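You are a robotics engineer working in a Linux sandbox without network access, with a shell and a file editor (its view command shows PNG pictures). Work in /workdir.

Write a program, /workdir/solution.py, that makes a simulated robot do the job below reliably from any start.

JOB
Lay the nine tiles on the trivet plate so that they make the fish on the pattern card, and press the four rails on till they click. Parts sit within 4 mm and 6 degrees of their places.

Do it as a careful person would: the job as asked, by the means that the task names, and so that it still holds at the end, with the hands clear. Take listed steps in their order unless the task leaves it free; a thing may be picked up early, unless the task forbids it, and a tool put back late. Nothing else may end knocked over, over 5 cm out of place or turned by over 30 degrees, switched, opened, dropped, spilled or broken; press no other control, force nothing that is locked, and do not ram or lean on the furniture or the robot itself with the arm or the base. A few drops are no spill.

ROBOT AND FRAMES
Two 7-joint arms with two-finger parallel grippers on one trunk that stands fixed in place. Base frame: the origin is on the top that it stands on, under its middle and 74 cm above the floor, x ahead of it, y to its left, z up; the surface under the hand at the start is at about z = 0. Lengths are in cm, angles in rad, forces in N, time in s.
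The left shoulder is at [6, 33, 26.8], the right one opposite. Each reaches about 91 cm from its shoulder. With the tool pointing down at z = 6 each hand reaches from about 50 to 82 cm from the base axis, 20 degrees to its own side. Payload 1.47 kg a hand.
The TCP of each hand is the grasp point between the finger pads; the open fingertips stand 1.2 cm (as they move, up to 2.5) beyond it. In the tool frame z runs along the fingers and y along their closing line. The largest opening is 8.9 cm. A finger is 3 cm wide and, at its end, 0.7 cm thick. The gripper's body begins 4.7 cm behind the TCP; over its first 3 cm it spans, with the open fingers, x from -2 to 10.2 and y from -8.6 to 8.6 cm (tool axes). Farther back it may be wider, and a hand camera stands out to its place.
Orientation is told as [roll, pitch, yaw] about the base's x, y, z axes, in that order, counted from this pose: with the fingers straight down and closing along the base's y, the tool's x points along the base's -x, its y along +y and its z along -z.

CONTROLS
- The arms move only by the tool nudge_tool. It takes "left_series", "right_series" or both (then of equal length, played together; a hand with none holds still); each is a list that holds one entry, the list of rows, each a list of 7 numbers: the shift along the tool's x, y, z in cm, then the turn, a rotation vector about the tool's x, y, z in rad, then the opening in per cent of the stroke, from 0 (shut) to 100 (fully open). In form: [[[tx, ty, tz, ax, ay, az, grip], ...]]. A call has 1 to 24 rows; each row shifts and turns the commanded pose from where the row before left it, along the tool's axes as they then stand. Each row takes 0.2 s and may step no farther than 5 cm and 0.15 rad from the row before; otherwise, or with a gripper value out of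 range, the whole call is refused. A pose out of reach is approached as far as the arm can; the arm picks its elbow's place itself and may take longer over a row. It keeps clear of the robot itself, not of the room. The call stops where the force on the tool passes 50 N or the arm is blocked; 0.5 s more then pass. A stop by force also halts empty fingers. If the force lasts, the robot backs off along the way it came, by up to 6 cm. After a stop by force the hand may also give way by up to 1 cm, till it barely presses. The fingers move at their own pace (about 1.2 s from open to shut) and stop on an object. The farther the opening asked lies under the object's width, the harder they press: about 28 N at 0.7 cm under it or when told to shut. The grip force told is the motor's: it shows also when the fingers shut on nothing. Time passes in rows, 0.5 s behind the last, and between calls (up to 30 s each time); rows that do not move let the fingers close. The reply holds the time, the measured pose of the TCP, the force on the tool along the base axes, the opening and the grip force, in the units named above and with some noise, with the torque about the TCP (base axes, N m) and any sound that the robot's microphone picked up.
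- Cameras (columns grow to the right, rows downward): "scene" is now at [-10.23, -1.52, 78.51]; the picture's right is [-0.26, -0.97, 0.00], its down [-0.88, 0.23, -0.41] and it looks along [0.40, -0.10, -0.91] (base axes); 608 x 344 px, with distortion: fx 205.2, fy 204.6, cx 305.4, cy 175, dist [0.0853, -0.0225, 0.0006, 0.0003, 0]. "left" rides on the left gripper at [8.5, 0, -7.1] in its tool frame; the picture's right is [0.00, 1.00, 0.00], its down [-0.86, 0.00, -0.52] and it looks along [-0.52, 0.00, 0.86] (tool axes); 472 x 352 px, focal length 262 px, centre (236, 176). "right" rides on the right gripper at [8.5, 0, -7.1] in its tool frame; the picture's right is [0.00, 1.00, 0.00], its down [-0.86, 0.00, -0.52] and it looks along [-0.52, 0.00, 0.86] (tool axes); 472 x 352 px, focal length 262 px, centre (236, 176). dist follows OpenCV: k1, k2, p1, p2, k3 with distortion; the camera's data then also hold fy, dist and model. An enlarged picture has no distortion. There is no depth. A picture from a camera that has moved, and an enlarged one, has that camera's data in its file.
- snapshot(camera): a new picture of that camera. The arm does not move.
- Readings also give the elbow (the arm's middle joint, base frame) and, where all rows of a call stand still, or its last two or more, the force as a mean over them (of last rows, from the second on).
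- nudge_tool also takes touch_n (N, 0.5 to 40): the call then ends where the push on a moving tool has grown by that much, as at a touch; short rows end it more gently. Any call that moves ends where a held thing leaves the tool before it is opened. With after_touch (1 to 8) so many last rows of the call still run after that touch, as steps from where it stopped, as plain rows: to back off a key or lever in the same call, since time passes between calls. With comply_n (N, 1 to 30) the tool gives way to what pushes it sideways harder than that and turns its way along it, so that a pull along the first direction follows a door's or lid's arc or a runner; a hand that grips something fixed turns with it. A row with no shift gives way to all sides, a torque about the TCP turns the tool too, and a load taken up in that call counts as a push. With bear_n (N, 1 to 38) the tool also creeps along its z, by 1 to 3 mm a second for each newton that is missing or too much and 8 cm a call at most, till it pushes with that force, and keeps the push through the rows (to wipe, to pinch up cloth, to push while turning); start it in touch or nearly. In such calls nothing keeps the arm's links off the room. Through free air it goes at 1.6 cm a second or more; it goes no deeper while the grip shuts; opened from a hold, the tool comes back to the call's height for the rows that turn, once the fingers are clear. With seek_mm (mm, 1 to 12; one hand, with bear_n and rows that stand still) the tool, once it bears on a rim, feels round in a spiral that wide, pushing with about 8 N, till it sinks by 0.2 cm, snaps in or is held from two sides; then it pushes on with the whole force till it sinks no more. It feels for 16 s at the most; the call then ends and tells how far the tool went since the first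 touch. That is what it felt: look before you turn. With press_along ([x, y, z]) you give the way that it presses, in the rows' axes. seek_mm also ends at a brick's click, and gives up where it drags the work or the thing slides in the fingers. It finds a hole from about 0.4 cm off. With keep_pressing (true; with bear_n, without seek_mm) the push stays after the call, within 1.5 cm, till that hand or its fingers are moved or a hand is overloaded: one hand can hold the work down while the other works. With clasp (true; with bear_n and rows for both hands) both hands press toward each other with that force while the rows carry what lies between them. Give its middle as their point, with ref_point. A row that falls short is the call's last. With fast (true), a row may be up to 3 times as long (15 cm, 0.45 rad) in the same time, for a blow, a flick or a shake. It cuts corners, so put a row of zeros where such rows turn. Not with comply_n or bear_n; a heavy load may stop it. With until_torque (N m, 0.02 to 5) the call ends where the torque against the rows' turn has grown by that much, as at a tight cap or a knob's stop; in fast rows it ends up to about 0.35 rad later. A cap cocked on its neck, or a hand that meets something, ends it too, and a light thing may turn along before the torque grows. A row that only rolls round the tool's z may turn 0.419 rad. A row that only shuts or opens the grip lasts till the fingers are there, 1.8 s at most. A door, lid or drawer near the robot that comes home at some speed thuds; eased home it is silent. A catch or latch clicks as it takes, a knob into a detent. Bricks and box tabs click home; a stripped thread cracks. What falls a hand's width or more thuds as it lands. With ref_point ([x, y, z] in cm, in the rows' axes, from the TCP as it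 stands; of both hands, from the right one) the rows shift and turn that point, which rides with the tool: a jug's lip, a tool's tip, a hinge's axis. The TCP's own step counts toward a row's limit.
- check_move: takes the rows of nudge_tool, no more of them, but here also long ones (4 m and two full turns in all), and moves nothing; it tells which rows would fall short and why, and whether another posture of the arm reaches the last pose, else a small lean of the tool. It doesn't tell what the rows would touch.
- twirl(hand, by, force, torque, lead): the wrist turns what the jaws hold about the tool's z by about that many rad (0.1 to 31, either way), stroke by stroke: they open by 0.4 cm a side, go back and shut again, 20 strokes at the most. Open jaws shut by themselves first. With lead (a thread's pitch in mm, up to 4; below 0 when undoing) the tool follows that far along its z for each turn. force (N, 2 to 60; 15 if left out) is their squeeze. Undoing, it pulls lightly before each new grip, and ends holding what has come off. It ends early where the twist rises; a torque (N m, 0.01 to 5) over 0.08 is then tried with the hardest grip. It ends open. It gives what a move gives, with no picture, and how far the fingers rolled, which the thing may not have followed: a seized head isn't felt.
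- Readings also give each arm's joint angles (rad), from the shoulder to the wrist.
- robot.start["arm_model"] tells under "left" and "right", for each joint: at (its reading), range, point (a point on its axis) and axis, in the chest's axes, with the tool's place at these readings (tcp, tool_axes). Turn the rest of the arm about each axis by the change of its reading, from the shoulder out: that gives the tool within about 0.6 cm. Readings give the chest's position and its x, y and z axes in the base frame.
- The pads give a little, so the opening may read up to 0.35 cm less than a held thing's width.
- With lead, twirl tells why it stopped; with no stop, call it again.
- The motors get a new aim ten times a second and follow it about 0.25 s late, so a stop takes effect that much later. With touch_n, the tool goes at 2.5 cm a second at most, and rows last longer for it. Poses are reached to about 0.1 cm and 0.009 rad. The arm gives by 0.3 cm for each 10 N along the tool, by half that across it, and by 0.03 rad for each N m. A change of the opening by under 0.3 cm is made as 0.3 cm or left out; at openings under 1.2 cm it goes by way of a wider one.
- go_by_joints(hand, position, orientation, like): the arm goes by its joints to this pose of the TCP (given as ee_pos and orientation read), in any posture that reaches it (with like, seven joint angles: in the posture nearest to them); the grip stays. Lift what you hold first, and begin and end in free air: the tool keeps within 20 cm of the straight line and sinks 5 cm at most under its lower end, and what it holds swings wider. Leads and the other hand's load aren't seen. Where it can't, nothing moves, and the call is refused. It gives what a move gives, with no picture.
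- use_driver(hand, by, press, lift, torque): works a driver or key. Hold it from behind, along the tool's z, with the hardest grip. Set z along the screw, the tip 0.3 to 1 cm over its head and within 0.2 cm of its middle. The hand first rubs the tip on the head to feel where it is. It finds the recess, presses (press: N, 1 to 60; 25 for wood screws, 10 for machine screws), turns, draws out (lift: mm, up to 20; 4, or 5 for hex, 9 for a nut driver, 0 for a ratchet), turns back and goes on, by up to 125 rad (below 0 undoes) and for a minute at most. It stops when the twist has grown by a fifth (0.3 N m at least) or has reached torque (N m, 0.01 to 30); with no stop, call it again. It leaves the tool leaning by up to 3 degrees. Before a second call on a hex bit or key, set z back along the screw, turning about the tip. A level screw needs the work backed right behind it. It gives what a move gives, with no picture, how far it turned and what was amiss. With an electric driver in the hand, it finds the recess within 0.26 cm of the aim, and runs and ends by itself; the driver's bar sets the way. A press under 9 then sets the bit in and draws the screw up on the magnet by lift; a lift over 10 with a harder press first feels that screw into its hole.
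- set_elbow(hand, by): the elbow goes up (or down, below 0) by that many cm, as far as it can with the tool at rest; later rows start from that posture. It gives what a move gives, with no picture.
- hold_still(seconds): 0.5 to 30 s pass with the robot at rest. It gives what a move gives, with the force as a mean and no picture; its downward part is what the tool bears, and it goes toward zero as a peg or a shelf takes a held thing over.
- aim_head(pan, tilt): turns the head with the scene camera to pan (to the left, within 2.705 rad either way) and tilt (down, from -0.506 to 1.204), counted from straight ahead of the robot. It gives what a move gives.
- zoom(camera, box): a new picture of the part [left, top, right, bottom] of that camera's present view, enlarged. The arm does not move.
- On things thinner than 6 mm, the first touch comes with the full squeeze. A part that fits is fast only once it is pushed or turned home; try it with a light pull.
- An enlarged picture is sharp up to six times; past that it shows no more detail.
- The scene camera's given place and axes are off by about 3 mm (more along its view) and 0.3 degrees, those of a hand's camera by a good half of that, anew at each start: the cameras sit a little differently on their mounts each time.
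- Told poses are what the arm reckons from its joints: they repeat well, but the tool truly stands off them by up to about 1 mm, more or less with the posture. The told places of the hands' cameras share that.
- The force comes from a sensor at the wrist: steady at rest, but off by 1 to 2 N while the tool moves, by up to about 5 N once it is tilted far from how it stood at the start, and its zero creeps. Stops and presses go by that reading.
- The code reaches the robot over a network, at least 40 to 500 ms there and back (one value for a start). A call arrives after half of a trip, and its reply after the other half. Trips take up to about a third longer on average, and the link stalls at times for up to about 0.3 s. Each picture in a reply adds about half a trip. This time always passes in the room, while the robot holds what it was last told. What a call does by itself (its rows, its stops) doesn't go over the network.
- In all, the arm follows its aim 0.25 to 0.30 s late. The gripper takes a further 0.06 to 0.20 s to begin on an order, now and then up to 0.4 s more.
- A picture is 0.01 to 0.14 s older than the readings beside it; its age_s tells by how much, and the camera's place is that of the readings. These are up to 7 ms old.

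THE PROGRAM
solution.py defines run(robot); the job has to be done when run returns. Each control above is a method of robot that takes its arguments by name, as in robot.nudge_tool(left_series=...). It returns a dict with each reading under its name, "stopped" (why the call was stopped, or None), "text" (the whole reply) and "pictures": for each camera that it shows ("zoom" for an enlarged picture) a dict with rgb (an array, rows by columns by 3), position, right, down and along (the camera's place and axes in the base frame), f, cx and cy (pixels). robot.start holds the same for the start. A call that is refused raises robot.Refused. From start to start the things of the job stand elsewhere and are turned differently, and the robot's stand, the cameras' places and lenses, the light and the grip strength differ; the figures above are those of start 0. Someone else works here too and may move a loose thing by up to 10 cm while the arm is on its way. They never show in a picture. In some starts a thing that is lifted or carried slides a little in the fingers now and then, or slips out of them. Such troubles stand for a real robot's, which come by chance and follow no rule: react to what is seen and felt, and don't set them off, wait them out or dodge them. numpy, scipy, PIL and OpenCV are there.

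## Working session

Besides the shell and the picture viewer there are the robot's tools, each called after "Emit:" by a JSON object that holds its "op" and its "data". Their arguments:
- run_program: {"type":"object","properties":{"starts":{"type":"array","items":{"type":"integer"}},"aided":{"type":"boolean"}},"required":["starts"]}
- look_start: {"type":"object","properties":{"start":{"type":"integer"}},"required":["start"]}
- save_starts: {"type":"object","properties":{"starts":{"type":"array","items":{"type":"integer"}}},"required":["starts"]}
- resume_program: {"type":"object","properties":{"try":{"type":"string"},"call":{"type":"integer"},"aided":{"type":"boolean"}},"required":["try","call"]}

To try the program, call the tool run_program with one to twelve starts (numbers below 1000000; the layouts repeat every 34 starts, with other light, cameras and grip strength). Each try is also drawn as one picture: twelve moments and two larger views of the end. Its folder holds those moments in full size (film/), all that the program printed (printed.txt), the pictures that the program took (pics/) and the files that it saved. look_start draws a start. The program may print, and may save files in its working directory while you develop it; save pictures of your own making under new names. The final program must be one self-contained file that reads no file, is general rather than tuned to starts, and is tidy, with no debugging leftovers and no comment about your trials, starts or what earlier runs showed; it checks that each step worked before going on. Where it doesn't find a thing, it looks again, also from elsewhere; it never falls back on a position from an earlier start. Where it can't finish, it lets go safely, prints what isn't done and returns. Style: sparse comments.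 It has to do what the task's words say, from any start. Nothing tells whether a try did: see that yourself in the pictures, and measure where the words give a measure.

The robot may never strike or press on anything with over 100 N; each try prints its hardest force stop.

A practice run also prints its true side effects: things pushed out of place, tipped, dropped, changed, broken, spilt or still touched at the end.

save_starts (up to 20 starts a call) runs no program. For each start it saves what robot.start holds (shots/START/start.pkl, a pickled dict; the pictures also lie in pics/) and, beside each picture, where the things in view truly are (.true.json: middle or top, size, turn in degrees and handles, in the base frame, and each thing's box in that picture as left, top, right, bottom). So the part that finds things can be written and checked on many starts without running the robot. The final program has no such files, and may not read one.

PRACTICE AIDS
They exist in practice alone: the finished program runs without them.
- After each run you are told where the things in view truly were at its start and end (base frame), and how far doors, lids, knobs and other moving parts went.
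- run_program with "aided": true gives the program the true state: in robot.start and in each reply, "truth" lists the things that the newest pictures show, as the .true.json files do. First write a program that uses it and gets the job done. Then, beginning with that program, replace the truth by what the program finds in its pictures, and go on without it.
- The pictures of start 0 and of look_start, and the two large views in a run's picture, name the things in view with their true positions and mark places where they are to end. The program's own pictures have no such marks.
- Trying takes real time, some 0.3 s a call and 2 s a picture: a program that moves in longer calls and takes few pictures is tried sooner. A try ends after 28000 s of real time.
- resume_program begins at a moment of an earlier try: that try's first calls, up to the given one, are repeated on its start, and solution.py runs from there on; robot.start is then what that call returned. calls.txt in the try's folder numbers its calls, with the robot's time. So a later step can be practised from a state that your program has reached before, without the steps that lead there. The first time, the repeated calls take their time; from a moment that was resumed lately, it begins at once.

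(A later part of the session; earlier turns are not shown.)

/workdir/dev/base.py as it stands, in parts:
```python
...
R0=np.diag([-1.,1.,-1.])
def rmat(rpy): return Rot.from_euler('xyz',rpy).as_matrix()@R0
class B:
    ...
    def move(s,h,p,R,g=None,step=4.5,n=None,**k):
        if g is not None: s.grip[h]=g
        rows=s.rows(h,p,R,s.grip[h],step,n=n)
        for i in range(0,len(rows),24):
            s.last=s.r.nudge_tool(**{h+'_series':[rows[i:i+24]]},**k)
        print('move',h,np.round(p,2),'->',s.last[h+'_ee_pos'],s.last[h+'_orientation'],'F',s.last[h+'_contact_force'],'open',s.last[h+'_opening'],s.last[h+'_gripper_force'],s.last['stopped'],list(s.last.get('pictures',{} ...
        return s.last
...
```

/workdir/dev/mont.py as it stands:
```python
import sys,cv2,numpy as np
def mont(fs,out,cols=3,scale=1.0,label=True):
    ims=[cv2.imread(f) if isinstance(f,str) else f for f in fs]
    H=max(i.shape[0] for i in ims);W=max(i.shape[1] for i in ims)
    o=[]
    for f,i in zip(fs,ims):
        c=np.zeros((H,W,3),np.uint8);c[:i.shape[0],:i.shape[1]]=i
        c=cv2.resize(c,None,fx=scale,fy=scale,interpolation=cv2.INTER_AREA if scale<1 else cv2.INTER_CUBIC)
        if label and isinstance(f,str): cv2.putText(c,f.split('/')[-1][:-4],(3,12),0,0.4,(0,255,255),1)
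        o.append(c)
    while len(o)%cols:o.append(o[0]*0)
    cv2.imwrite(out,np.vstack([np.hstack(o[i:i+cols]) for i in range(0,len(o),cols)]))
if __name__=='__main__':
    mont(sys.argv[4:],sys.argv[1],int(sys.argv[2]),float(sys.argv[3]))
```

```bash
cd /workdir; grep -E "TOUCH|PLATE" runs/005_start4/printed.txt; grep -E "^move" runs/005_start4/printed.txt | sed -n '3,8p;36,46p'; ls runs/005_start4/pics | grep png; cd runs/005_start4/pics;  python3 ../../../dev/mont.py /workdir/tmp/m.png 3 1 $(ls *right.png | sed -n 2,5p) $(ls *left.png | sed -n 2p) ../film/$(ls ../film | sed -n 11p)
```

```text
TOUCH 100 [46.08, -40.0, 1.19] [-0.1, 0.1, 0.2] 8.88
TOUCH 85 [45.98, -39.99, 1.69] [0.0, -0.9, 1.3] 7.6
TOUCH 70 [46.1, -39.97, 2.05] [-0.2, -0.1, 0.3] 6.2
TOUCH 62 [46.08, -40.02, 2.17] [0.4, 0.0, 0.8] 5.48
TOUCH 56 [46.03, -40.0, 2.27] [0.3, -0.1, 0.2] 5.0
TOUCH 40 [46.03, -40.02, 2.45] [0.3, 0.0, 0.2] 3.6
TOUCH 30 [46.03, -40.04, 2.49] [0.1, -0.3, -0.2] 2.68
TOUCH 24 [45.96, -40.06, 2.51] [0.5, -0.4, 0.3] 2.12
TOUCH 10 [46.07, -40.05, 2.48] [-0.1, -0.2, 0.3] 0.8
TOUCH 0 [46.04, -39.98, 2.4] [0.2, 0.1, 0.3] 0.0
PLATE [32.03, 3.82, 3.33] [-0.2, 0.0, 0.2] 0.0
move right [ 46.  -40.    3.2] -> [46.06, -39.99, 3.24] [0.001, 0.003, -0.002] F [0.0, -0.3, 0.4] open 8.88 0.0 None []
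move right [ 46.  -40.    3.2] -> [46.05, -39.99, 3.15] [0.0, 0.0, -0.002] F [0.3, 0.0, 0.1] open 8.88 0.1 None []
move right [ 46. -40.   0.] -> [46.08, -40.0, 1.19] [0.002, 0.0, -0.002] F [0.1, -0.1, 0.2] open 8.88 0.1 stopped in row 17 (right hand): the force on the tool changed by as much as was asked; the commanded pose now lies on the row's line, as far along as the tool got []
move right [ 46.  -40.    3.2] -> [45.97, -39.96, 3.22] [0.002, -0.005, 0.007] F [-0.1, -0.2, 0.2] open 7.6 0.1 None []
move right [ 46.  -40.    3.2] -> [45.97, -40.06, 3.24] [0.001, -0.005, -0.002] F [-0.1, -0.2, -0.2] open 7.6 0.0 None []
move right [ 46. -40.   0.] -> [45.98, -40.0, 1.69] [-0.002, 0.0, -0.003] F [0.1, -0.7, 1.2] open 7.6 0.1 stopped in row 13 (right hand): the force on the tool changed by as much as was asked; the commanded pose now lies on the row's line, as far along as the tool got []
move right [32.   3.8  2. ] -> [32.04, 3.81, 3.33] [0.002, 0.0, -0.002] F [0.1, -0.3, 0.2] open 0.0 21.3 stopped in row 13 (right hand): the force on the tool changed by as much as was asked; the commanded pose now lies on the row's line, as far along as the tool got []
move right [32.   3.8 12. ] -> [32.07, 3.74, 12.0] [0.005, -0.005, 0.002] F [-0.4, 0.0, 0.1] open 5.12 0.1 None []
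move right [33.   3.8 14. ] -> [32.9, 3.87, 13.98] [0.002, 0.501, 0.007] F [-0.8, -0.1, 0.6] open 8.88 0.1 None []
move right [33.   3.8 12. ] -> [33.06, 3.72, 11.99] [-0.003, 0.004, -0.009] F [-0.1, 0.1, 0.7] open 8.88 0.0 None []
move right [36.   3.8 10. ] -> [35.97, 3.89, 10.01] [-0.005, -0.002, 0.805] F [-0.4, 0.1, 0.6] open 8.88 0.0 None []
move right [36.   3.8 10. ] -> [36.03, 3.78, 10.22] [0.0, -0.004, 1.569] F [-0.4, 0.2, 0.2] open 8.88 0.0 None []
move right [30 -5 30] -> [35.27, 2.71, 12.26] [0.005, -0.007, 1.686] F [-0.3, 0.7, 0.3] open 8.88 0.0 None []
move right [ 25 -10  25] -> [35.35, 2.51, 12.13] [0.01, 0.002, 1.684] F [-0.4, 0.2, 0.5] open 8.88 0.1 None []
move right [ 25 -10  35] -> [35.27, 2.39, 12.23] [0.01, 0.0, 1.684] F [0.1, 0.2, 0.7] open 8.88 0.1 None []
move left [35 30 30] -> [35.03, 29.95, 30.02] [-0.003, -0.601, -0.896] F [0.6, -0.3, 0.1] open 8.88 0.0 None []
move left [35 35 25] -> [35.0, 30.38, 29.81] [-0.007, -0.613, -0.916] F [0.4, -0.3, 0.1] open 8.88 0.0 None []
000_left.png
000_right.png
000_scene.png
063_right.png
065_right.png
068_right.png
070_right.png
072_right.png
074_right.png
077_right.png
079_left.png
081_left.png
084_left.png
```

View /workdir/tmp/m.png

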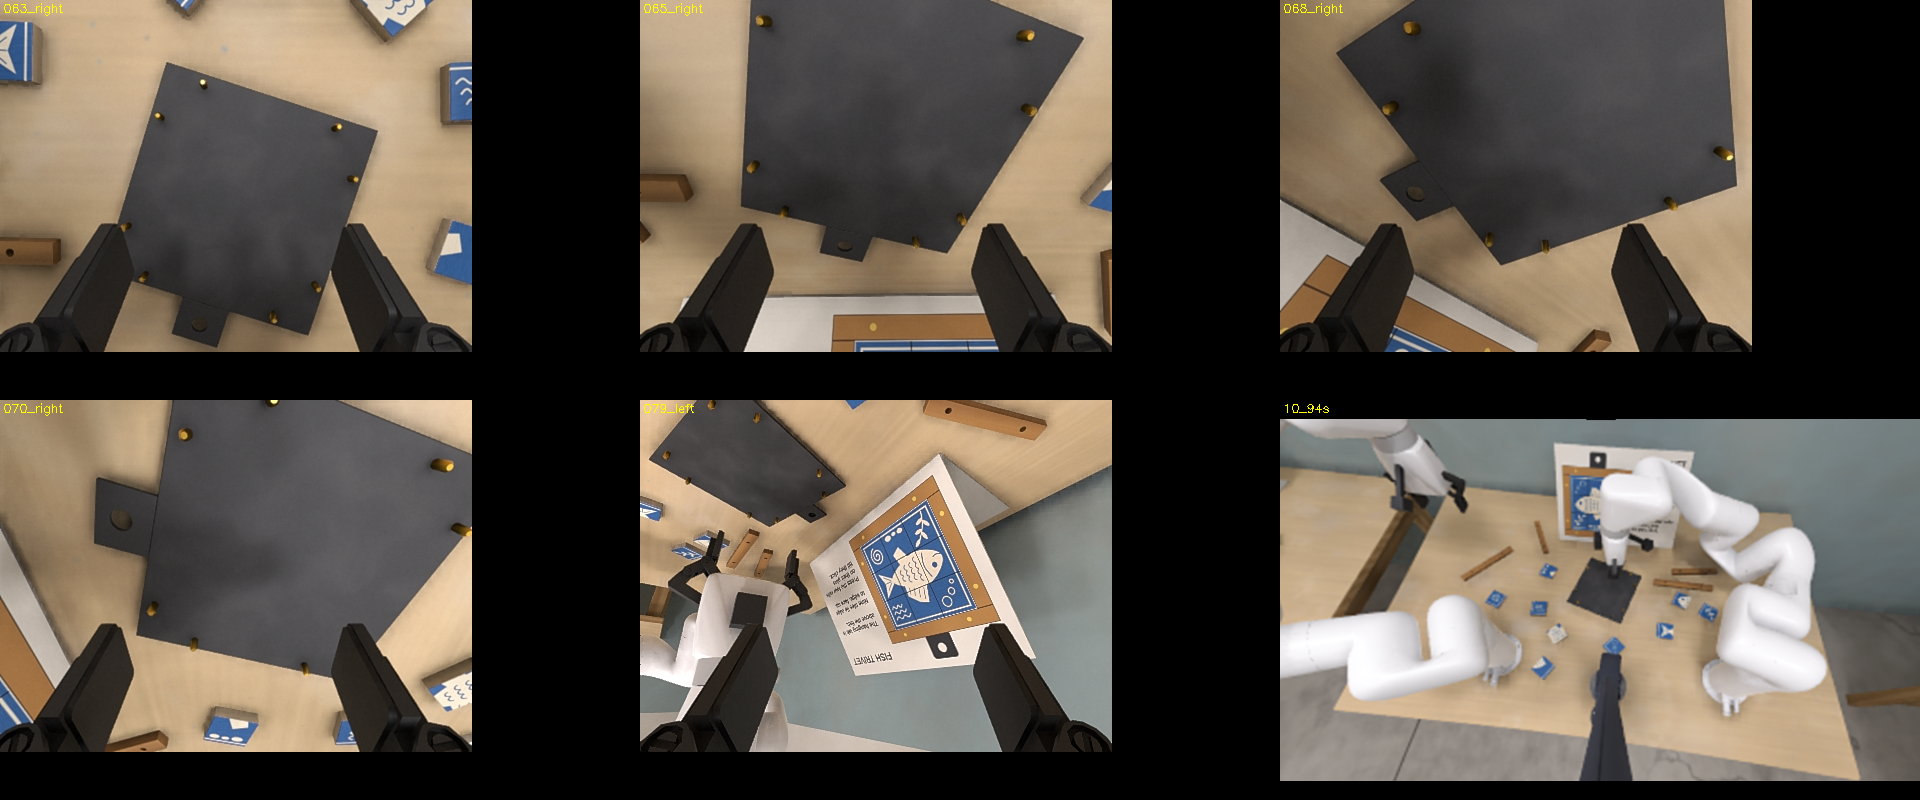

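```bash
cd /workdir; cat > dev/kin.py <<'E'
def skew(a): return np.array([[0,-a[2],a[1]],[a[2],0,-a[0]],[-a[1],a[0],0.]])
class Kin:
    def __init__(s,start,h):
        m=start['arm_model'][h]; C=np.array(start['chest axes']).T; c=np.array(start['chest position'])
        s.at=np.array(m['at']); s.lo,s.hi=np.array(m['range']).T
        s.pt=np.array(m['point'])@C.T+c; s.ax=np.array(m['axis'])@C.T; s.ax/=np.linalg.norm(s.ax,axis=1)[:,None]
        s.p0=C@m['tcp']+c; s.R0=C@np.array(m['tool_axes']).T
        s.K=[skew(a) for a in s.ax]
    def fk(s,q):
        R=np.eye(3);t=np.zeros(3);P=[];A=[]
        for i in range(7):
            P.append(R@s.pt[i]+t);A.append(R@s.ax[i])
            d=q[i]-s.at[i];K=s.K[i];Ri=np.eye(3)+np.sin(d)*K+(1-np.cos(d))*K@K
            t=t+R@(s.pt[i]-Ri@s.pt[i]);R=R@Ri
        return R@s.p0+t,R@s.R0,np.array(P),np.array(A)
    def ik(s,p,R,q,it=100):
        q=np.array(q,float)
        for _ in range(it):
            pc,Rc,P,A=s.fk(q)
            e=np.r_[(p-pc)/30,Rot.from_matrix(R@Rc.T).as_rotvec()]
            if np.abs(e).max()<1e-4: return q
            J=np.vstack([np.cross(A,pc-P).T/30,A.T])
            dq=J.T@np.linalg.solve(J@J.T+1e-3*np.eye(6),e)
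            q=np.clip(q+dq*min(1,0.4/np.abs(dq).max()),s.lo+.05,s.hi-.05)
        return None
    def natural(s,p,R):
        best=None
        az=np.arctan2(p[1]-s.pt[0][1],p[0]-s.pt[0][0])*np.sign(s.ax[0][2])
        for j7 in(-2.5,-1,1,2.5):
            q=s.ik(np.array(p,float),R,[az,0,0,1.3,0,1.3,j7])
            if q is not None:
                c=abs(q[2])+abs(q[4])
                if best is None or c<best[0]: best=(c,q)
        return None if best is None else best[1]
E
cat > dev/e3.py <<'E'
def lookat(eye,tgt,up=(0,0,1)):
    a=np.array(tgt,float)-eye;a/=np.linalg.norm(a);r=np.cross(a,up);r/=np.linalg.norm(r);d=np.cross(a,r)
    M=np.array([[0,1,0],[-.856,0,-.517],[-.517,0,.856]])
    R=np.array([r,d,a]).T@M
    R=Rot.from_matrix(R).as_matrix()
    return np.array(eye)-R@[8.5,0,-7.1],R
def run(robot):
    b=B(robot); K={h:Kin(robot.start,h) for h in('left','right')}
    def go(h,p,R):
        q=K[h].natural(p,R)
        if q is None: print('noik',h,p);return
        t=b.last['t']
        try: b.last=robot.go_by_joints(hand=h,position=list(map(float,p)),orientation=list(map(float,Rot.from_matrix(R@R0).as_euler('xyz'))),like=list(map(float,q)))
        except robot.Refused as e: print('refused',e);return
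        print('go',h,np.round(p,2),np.round(q,2),'->',b.last[h+'_ee_pos'],b.last[h+'_orientation'],b.last[h+'_joint angles'],round(b.last['t']-t,1),b.last['stopped'],[k for k in b.last if k not in robot.start])
    go('right',[35,-35,30],rmat([0,0,1.57]))
    go('left',[35,35,30],rmat([0,0,-1.57]))
    go('right',[35,-5,15],rmat([0,0,1.57]))
    p,R=lookat(np.array([35,32,27.]),[35,-5,24],(0,0,-1)); go('left',p,R)
    for g in (100,62,30,0):
        b.move('right',[35,-5,15],rmat([0,0,1.57]),g,n=8); robot.zoom(camera='left',box=[118,88,354,264])
    go('right',[35,-5,15],rmat([0,0,3.14]))
    robot.zoom(camera='left',box=[118,88,354,264]);robot.snapshot(camera='left')
    go('right',[35,-35,30],rmat([0,0,1.57]))
    p,R=lookat(np.array([28,28,35.]),[0,0,25],(0,0,-1)); go('left',p,R); robot.snapshot(camera='left')
    p,R=lookat(np.array([-5,32+8,75.]),[-3,0,35],(0,0,-1)); go('left',p,R); robot.snapshot(camera='left')
    go('left',[35,35,30],rmat([0,0,-1.57]))
    p,R=lookat(np.array([40,0,38.]),[0,0,25],(0,0,-1)); go('right',p,R); robot.snapshot(camera='right')
    go('right',[35,-15,10],rmat([0,0,1.57]))
    # repeatability with the commanded pose tracked
    for d in ([0,0,0],[0,0,0],[1,0,0],[-1,0,0],[1,0,0],[-1,0,0],[0,0,2],[0,0,-2],[0,0,2],[0,0,-2],[.05,0,0],[.05,0,0],[.05,0,0],[.05,0,0],[0,0,0],[0,0,0]):
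        r=robot.nudge_tool(right_series=[[[*d,0,0,0,100]]]); print(d,r['t'],r['right_ee_pos'],r['right_orientation'],r['right_joint angles'])
    for i in range(3):
        r=robot.hold_still(seconds=1); print('hold',r['right_ee_pos'],r['right_orientation'])
    for i in range(4):
        r=robot.nudge_tool(right_series=[[[0,0,0,0,0,0.14,100]]*7]); print('spin',r['right_ee_pos'],r['right_orientation'],r['right_joint angles'])
E
cat dev/base.py dev/kin.py dev/e3.py > solution.py
```

```text
(no output)
```

Emit:
{"op": "run_program", "data": {"starts": [4]}}

```text
start 4: the program ran to its end; ended at 68 s after 46 calls; force stops 0; side effects: none; picture: runs/006_start4/film.png
truly, at the start (base frame, cm): trivet plate middle [33.7, 3.8, 1.0], turned -107.0 degrees; sgraffito tile middle [12.1, -0.5, 0.6], turned -41.0 degrees; sgraffito tile middle [3.4, 19.5, 0.6], turned 147.0 degrees; sgraffito tile middle [22.1, 25.1, 0.6], turned 93.0 degrees; sgraffito tile middle [30.4, -21.2, 0.6], turned -113.0 degrees; sgraffito tile middle [14.1, 17.6, 0.6], turned 43.0 degrees; sgraffito tile middle [19.0, -16.0, 0.6], turned 88.0 degrees; sgraffito tile middle [27.1, -29.7, 0.6], turned 151.0 degrees; sgraffito tile middle [36.5, 24.9, 0.6], turned 163.0 degrees; sgraffito tile middle [23.7, 39.7, 0.6], turned -109.0 degrees; long rail middle [37.3, 46.6, 0.6], turned -42.0 degrees; short rail middle [51.3, 30.7, 0.6], turned 115.0 degrees; long rail middle [36.5, -21.9, 0.6], turned -91.0 degrees; short rail middle [42.5, -25.8, 0.6], turned -172.0 degrees; pattern card middle [61.1, 3.0, 13.3], turned -89.0 degrees
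truly, at the end (base frame, cm): trivet plate middle [33.7, 3.8, 1.0], turned -107.0 degrees; sgraffito tile middle [12.1, -0.5, 0.6], turned -41.0 degrees; sgraffito tile middle [3.4, 19.5, 0.6], turned 147.0 degrees; sgraffito tile middle [22.1, 25.1, 0.6], turned 93.0 degrees; sgraffito tile middle [30.4, -21.2, 0.6], turned -113.0 degrees; sgraffito tile middle [14.1, 17.6, 0.6], turned 43.0 degrees; sgraffito tile middle [19.0, -16.0, 0.6], turned 88.0 degrees; sgraffito tile middle [27.1, -29.7, 0.6], turned 151.0 degrees; sgraffito tile middle [36.5, 24.9, 0.6], turned 163.0 degrees; sgraffito tile middle [23.7, 39.7, 0.6], turned -109.0 degrees; long rail middle [37.3, 46.6, 0.6], turned -42.0 degrees; short rail middle [51.3, 30.7, 0.6], turned 115.0 degrees; long rail middle [36.5, -21.9, 0.6], turned -91.0 degrees; short rail middle [42.5, -25.8, 0.6], turned -172.0 degrees; pattern card middle [61.1, 3.0, 13.3], turned -89.0 degrees
7, 1.47, 0.489, 2.063, 0.763] 2.7 None []
go right [ 35 -15  10] [ 0.59 -0.21 -0.03  2.68 -0.01  0.68  2.14] -> [35.01, -14.93, 10.03] [0.002, 0.0, 1.571] [0.562, -0.208, -0.007, 2.67, 0.0, 0.679, 2.126] 3.5 None []
[0, 0, 0] 43.7 [35.02, -14.92, 10.02] [0.002, 0.0, 1.571] [0.562, -0.206, -0.007, 2.67, 0.0, 0.679, 2.126]
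[0, 0, 0] 44.5 [35.02, -14.92, 10.02] [0.002, 0.0, 1.571] [0.562, -0.206, -0.007, 2.67, 0.0, 0.679, 2.126]
[1, 0, 0] 45.4 [34.96, -16.01, 9.99] [0.002, 0.0, 1.571] [0.548, -0.227, -0.021, 2.691, -0.003, 0.679, 2.103]
[-1, 0, 0] 46.3 [35.01, -14.95, 9.99] [0.002, 0.0, 1.572] [0.559, -0.206, -0.002, 2.672, 0.0, 0.677, 2.126]
[1, 0, 0] 47.2 [34.97, -15.97, 9.94] [0.004, 0.0, 1.571] [0.546, -0.225, -0.016, 2.691, -0.003, 0.677, 2.103]
[-1, 0, 0] 48.2 [35.06, -14.95, 10.03] [0.002, 0.0, 1.572] [0.555, -0.206, 0.0, 2.672, 0.002, 0.677, 2.124]
[0, 0, 2] 49.1 [35.0, -15.0, 7.93] [0.004, 0.0, 1.571] [0.552, -0.147, 0.002, 2.69, 0.003, 0.602, 2.122]
[0, 0, -2] 50.0 [35.06, -14.98, 10.01] [0.0, -0.001, 1.571] [0.55, -0.208, 0.005, 2.674, 0.003, 0.677, 2.122]
[0, 0, 2] 50.9 [34.98, -14.97, 8.0] [0.004, 0.0, 1.571] [0.548, -0.15, 0.009, 2.69, 0.005, 0.606, 2.122]
[0, 0, -2] 51.8 [35.01, -14.96, 10.03] [0.0, -0.001, 1.571] [0.545, -0.209, 0.012, 2.674, 0.005, 0.677, 2.122]
[0.05, 0, 0] 52.6 [35.02, -15.06, 10.01] [0.002, 0.0, 1.571] [0.543, -0.208, 0.01, 2.674, 0.005, 0.679, 2.119]
[0.05, 0, 0] 53.5 [35.01, -15.06, 10.01] [0.002, 0.0, 1.571] [0.543, -0.209, 0.01, 2.674, 0.005, 0.679, 2.119]
[0.05, 0, 0] 54.4 [35.01, -15.15, 9.98] [0.002, 0.0, 1.571] [0.543, -0.209, 0.009, 2.676, 0.005, 0.677, 2.117]
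[0.05, 0, 0] 55.3 [35.0, -15.15, 9.98] [0.002, 0.0, 1.571] [0.543, -0.209, 0.009, 2.676, 0.005, 0.679, 2.117]
[0, 0, 0] 56.2 [35.01, -15.15, 9.98] [0.002, 0.0, 1.571] [0.543, -0.209, 0.009, 2.676, 0.005, 0.677, 2.117]
[0, 0, 0] 57.1 [35.01, -15.15, 9.98] [0.002, 0.0, 1.571] [0.543, -0.209, 0.009, 2.676, 0.005, 0.677, 2.117]
hold [35.01, -15.15, 9.98] [0.002, 0.0, 1.571]
hold [35.01, -15.15, 9.98] [0.002, 0.0, 1.571]
hold [35.01, -15.15, 9.98] [0.002, 0.0, 1.571]
spin [35.0, -15.16, 9.94] [0.004, 0.0, 0.588] [0.408, -0.213, 0.147, 2.677, 0.054, 0.675, 3.063]
spin [35.04, -15.22, 9.91] [-0.002, -0.002, -0.244] [-0.894, -1.21, 1.354, 2.567, 1.194, 1.379, 3.063]
spin [35.02, -15.2, 9.95] [0.0, -0.002, -0.243] [-0.894, -1.206, 1.353, 2.567, 1.192, 1.379, 3.061]
spin [35.02, -15.2, 9.95] [-0.002, -0.002, -0.243] [-0.894, -1.208, 1.353, 2.567, 1.192, 1.379, 3.061]
```

```bash
cd /workdir; grep -E "^(go|noik|refused|move)" runs/006_start4/printed.txt | cut -c1-260; cd runs/006_start4/pics; ls *.png;  python3 ../../../dev/mont.py /workdir/tmp/m.png 4 1 $(ls *.png | sed -n '4,$p')
```

```text
go right [ 35 -35  30] [-0.1  -0.65  0.02  2.41  0.02  1.39  1.49] -> [34.93, -35.03, 29.98] [-0.002, -0.003, 1.572] [-0.127, -0.656, 0.04, 2.409, 0.03, 1.388, 1.468] 5.2 None []
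go left [35 35 30] [-0.1  -0.65  0.03  2.41  0.02  1.39  1.49] -> [35.01, 35.0, 30.03] [0.004, 0.001, -1.571] [-0.119, -0.656, 0.037, 2.407, 0.021, 1.386, 1.478] 5.3 None []
go right [35 -5 15] [ 0.78 -0.11 -0.01  2.41 -0.    0.85  2.34] -> [34.94, -4.96, 15.03] [-0.002, 0.0, 1.571] [0.745, -0.115, 0.024, 2.407, 0.002, 0.848, 2.339] 2.0 None []
go left [35.   21.27 29.75] [ 0.21 -0.62 -0.38  2.59  0.75  1.34  1.22] -> [35.04, 21.32, 29.74] [-0.005, -0.948, -1.564] [0.185, -0.616, -0.367, 2.59, 0.756, 1.346, 1.211] 1.8 None []
move right [35 -5 15] -> [34.96, -4.99, 15.03] [-0.002, 0.0, 1.571] F [0.1, 0.1, 0.2] open 8.88 0.1 None []
move right [35 -5 15] -> [34.96, -4.99, 15.02] [-0.002, 0.0, 1.571] F [-0.2, 0.3, 0.6] open 5.48 0.1 None []
move right [35 -5 15] -> [34.96, -4.99, 15.02] [-0.002, 0.0, 1.571] F [0.0, 0.3, 0.3] open 2.68 0.1 None []
move right [35 -5 15] -> [34.97, -4.99, 15.01] [0.007, 0.0, 1.562] F [0.1, -0.2, 0.1] open 0.0 22.6 None []
go right [35 -5 15] [ 0.78 -0.11 -0.01  2.41 -0.    0.85  0.77] -> [34.96, -5.0, 14.98] [-0.002, 0.0, -3.14] [0.799, -0.115, -0.031, 2.409, -0.003, 0.846, 0.768] 2.9 None []
go right [ 35 -35  30] [-0.1  -0.65  0.02  2.41  0.02  1.39  1.49] -> [34.98, -34.88, 30.01] [-0.003, -0.002, 1.569] [-0.115, -0.658, 0.037, 2.409, 0.024, 1.386, 1.48] 3.1 None []
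go left [20.2  20.2  35.93] [ 0.33 -0.74 -0.25  2.39  0.48  1.92  1.03] -> [20.22, 20.19, 35.93] [0.002, -0.779, -2.358] [0.353, -0.744, -0.264, 2.393, 0.48, 1.911, 1.044] 1.7 None []
noik left [-4.50276468 30.05529359 70.15071434]
go left [35 35 30] [-0.1  -0.65  0.03  2.41  0.02  1.39  1.49] -> [35.04, 35.02, 30.01] [-0.007, -0.007, -1.571] [-0.119, -0.646, 0.033, 2.4, 0.026, 1.395, 1.473] 2.0 None []
go right [28.93  0.   38.19] [ 0.81  0.16 -0.15  1.47  0.49  2.06  0.76] -> [28.98, -0.1, 38.16] [0.005, -0.714, 3.136] [0.78, 0.166, -0.127, 1.47, 0.489, 2.063, 0.763] 2.7 None []
go right [ 35 -15  10] [ 0.59 -0.21 -0.03  2.68 -0.01  0.68  2.14] -> [35.01, -14.93, 10.03] [0.002, 0.0, 1.571] [0.562, -0.208, -0.007, 2.67, 0.0, 0.679, 2.126] 3.5 None []
000_left.png
000_right.png
000_scene.png
009_zoom.png
011_zoom.png
014_zoom.png
016_zoom.png
019_zoom.png
020_left.png
023_left.png
024_left.png
028_right.png
```

View /workdir/tmp/m.png

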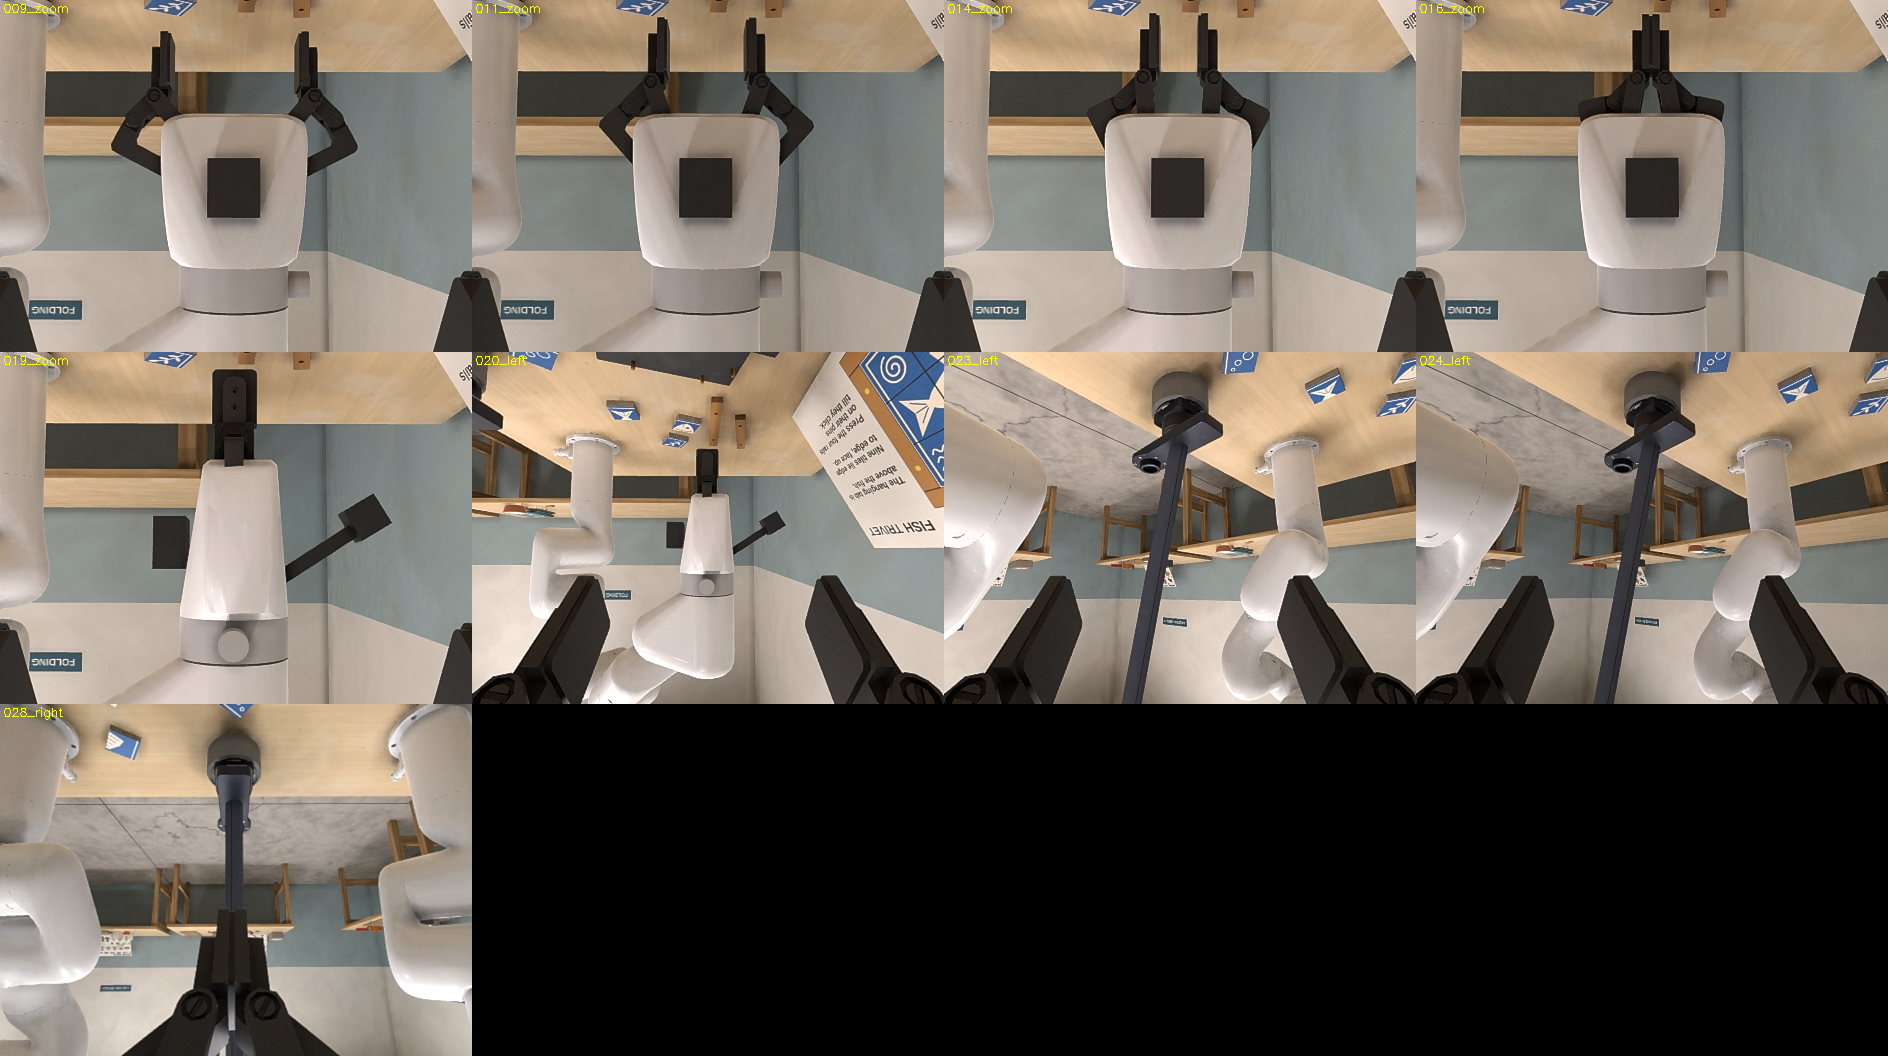

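```bash
cd /workdir; cat > dev/geo.py <<'E'
import json,numpy as np,cv2
def load(f):
    d=json.load(open(f+'.json')); d={k:(np.array(v) if isinstance(v,list) else v) for k,v in d.items()}
    d['rgb']=cv2.imread(f+'.png')[:,:,::-1].copy(); return d
def ray(c,u,v):
    d=c['right']*(u-c['cx'])/c['f']+c['down']*(v-c['cy'])/c['f']+c['along']; return d/np.linalg.norm(d)
def onz(c,u,v,z):
    d=ray(c,u,v); return c['position']+d*(z-c['position'][2])/d[2]
def tri(obs):
    A=0;b=0
    for c,u,v in obs:
        d=ray(c,u,v);M=np.eye(3)-np.outer(d,d);A=A+M;b=b+M@c['position']
    return np.linalg.solve(A,b)
def proj(c,P):
    d=np.asarray(P)-c['position'];z=d@c['along']
    return np.stack([d@c['right']/z*c['f']+c['cx'],d@c['down']/z*c['f']+c['cy']],-1)
E
cat > tmp/a.py <<'E'
import sys;sys.path.insert(0,'dev')
from geo import *
np.set_printoptions(precision=2,suppress=True)
s=load('runs/004_start4/pics/018_zoom');l=load('runs/005_start4/pics/079_left')
a=np.radians(-89);R=np.array([[np.cos(a),-np.sin(a),0],[np.sin(a),np.cos(a),0],[0,0,1]])
loc=lambda p:R.T@(p-[61.1,3,0])
for n,(u,v),(u2,v2) in [('TR',(525,49),(855-640,675-400)),('BL',(136,297),(940-640,454-400)),('BR',(466,323),(810-640,563-400)),('TL',(124,23),(1042-640,663-400)),('fTL',(146,85),(999-640,621-400)),('fTR',(351,99),(890-640,643-400)),('fBL',(152,284),(933-640,476-400)),('fBR',(330,298),(849-640,541-400))]:
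    print(n,loc(tri([(s,u,v),(l,u2,v2)])))
print('back foot',loc(onz(l,1009-640,509-400,0)))
p1=load('runs/006_start4/pics/023_left');p2=load('runs/006_start4/pics/028_right');p3=load('runs/004_start4/pics/022_zoom')
print('foot',onz(p3,1489-1216,130,4),onz(p3,1557-1216,130,4),onz(p2,234,733-704,0),onz(p1,1183-944,371-352,0))
print('bracket front', tri([(p2,216,768-704),(p3,1504-1216,69)]),tri([(p2,251,768-704),(p3,1541-1216,69)]),tri([(p1,1208-944,414-352),(p3,1504-1216,69)]))
def onx(c,u,v,k,x):
    d=ray(c,u,v); return c['position']+d*(x-c['position'][k])/d[k]
for n,u,v in[('br back',1133,461),('pole L',1170,450),('pole R',1187,450),('pole L2',1121,703),('pole R2',1141,703),('footL',1152,395),('footR',1208,395),('foot top',1180,397),('knob',1150,472)]:
    print(n,onx(p1,u-944,v-352,1,0))
print(onx(p2,225,850-704,0,0),onx(p2,243,850-704,0,0),onx(p2,207,765-704,0,0),onx(p2,261,765-704,0,0))
print('base',onz(p3,1351-1216,90,0),onz(p3,1304-1216,152,3),onz(p3,1693-1216,88,0),onz(p3,1740-1216,153,3))
# plate rectified
c=load('runs/004_start4/pics/009_zoom');c2=load('runs/004_start4/pics/008_right');c3=load('runs/005_start4/pics/065_right')
a=np.radians(-107);R=np.array([[np.cos(a),-np.sin(a),0],[np.sin(a),np.cos(a),0],[0,0,1]]);O=np.array([33.7,3.8,0])-R@[0,1.8,0]
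for u,v in[(779,368),(975,432),(911,622),(722,563),(786,621),(827,633)]: print('corner',R.T@(onz(c2,u-608,v-352,.9)-O))
for u,v in[(813,384),(939,425),(954,474),(920,577),(880,605),(757,568),(741,520),(772,415)]: print('pin',R.T@(onz(c2,u-608,v-352,2.1)-O))
c=load('runs/004_start4/pics/014_right')
P=[onz(c,u-608,v-704,1.2) for u,v in[(686,829),(748,846),(933,850),(994,836),(727,927),(855,913)]];print(np.array(P),np.linalg.norm(P[1]-P[2]),np.linalg.norm(P[4]-P[5]))
c=load('runs/004_start4/pics/016_zoom');print('hole d',np.linalg.norm(onz(c,1248-1216,868-704,1.2)-onz(c,1271-1216,868-704,1.2)))
c=load('runs/004_start4/pics/021_scene')
c=load('runs/004_start4/pics/018_zoom');print('table edge',onz(c,0,163,0),onz(c,606,214,0))
E
python3 tmp/a.py; python3 - <<'E'
import cv2,numpy as np
a=cv2.imread('/workdir/runs/005_start4/pics/070_right.png');b=cv2.imread('/workdir/runs/004_start4/pics/011_right.png');c=cv2.imread('/workdir/runs/004_start4/pics/016_zoom.png')
cr=lambda i,x,y:cv2.resize(i[y-20:y+20,x-20:x+20],None,fx=7,fy=7,interpolation=cv2.INTER_CUBIC)
cv2.imwrite('/workdir/tmp/m.png',np.hstack([cr(a,442,66),cr(a,185,35),cr(b,436,21),cr(b,82,186),cr(c,43,164)]))
E
```

```text
TR [21.05  5.29 26.79]
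BL [-20.98  -9.55   0.73]
BR [21.14 -9.49  0.56]
TL [-21.16   5.56  27.13]
fTL [-18.68   2.34  22.  ]
fTR [ 3.8   2.1  21.95]
fBL [-18.8   -8.75   2.54]
fBR [ 3.76 -8.65  2.29]
back foot [-20.41  10.57   0.  ]
foot [-0.14  4.93  4.  ] [-0.13 -4.98  4.  ] [5.05 0.21 0.  ] [3.64 2.94 0.  ]
bracket front [7.55 2.8  9.54] [ 7.54 -2.47  9.56] [7.68 2.42 9.95]
br back [-13.81   0.     8.25]
pole L [-2.48  0.   10.47]
pole R [ 1.64  0.   12.2 ]
pole L2 [-13.84   0.    52.65]
pole R2 [-8.41  0.   51.27]
footL [-8.12  0.   -4.47]
footR [6.3  0.   4.42]
foot top [0.01 0.   0.96]
knob [-7.98  0.   12.77]
[ 0.    1.78 19.71] [ 0.   -1.23 19.72] [0.   5.34 2.24] [ 0.   -4.82  2.29]
base [ 6.61 27.18  0.  ] [-3.17 31.83  3.  ] [  6.97 -26.95   0.  ] [ -3.25 -31.57   3.  ]
corner [ 9.89 -9.65  0.9 ]
corner [-9.82 -9.46  0.9 ]
corner [-9.58 10.06  0.9 ]
corner [9.94 9.87 0.9 ]
corner [ 2.31 13.58  0.9 ]
corner [-1.93 13.56  0.9 ]
pin [ 6.08 -8.65  2.1 ]
pin [-6.   -8.55  2.1 ]
pin [-8.7  -4.72  2.1 ]
pin [-8.63  5.35  2.1 ]
pin [-5.83  8.99  2.1 ]
pin [6.22 9.   2.1 ]
pin [8.89 5.13 2.1 ]
pin [ 8.85 -4.9   2.1 ]
[[ 35.38 -31.9    1.2 ]
 [ 36.53 -28.2    1.2 ]
 [ 36.76 -16.01   1.2 ]
 [ 35.77 -12.26   1.2 ]
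 [ 43.46 -31.12   1.2 ]
 [ 42.03 -21.03   1.2 ]] 12.186530808124552 10.18679471761124
hole d 0.7530337757842761
table edge [73.07 47.78  0.  ] [ 73.29 -37.56   0.  ]
```

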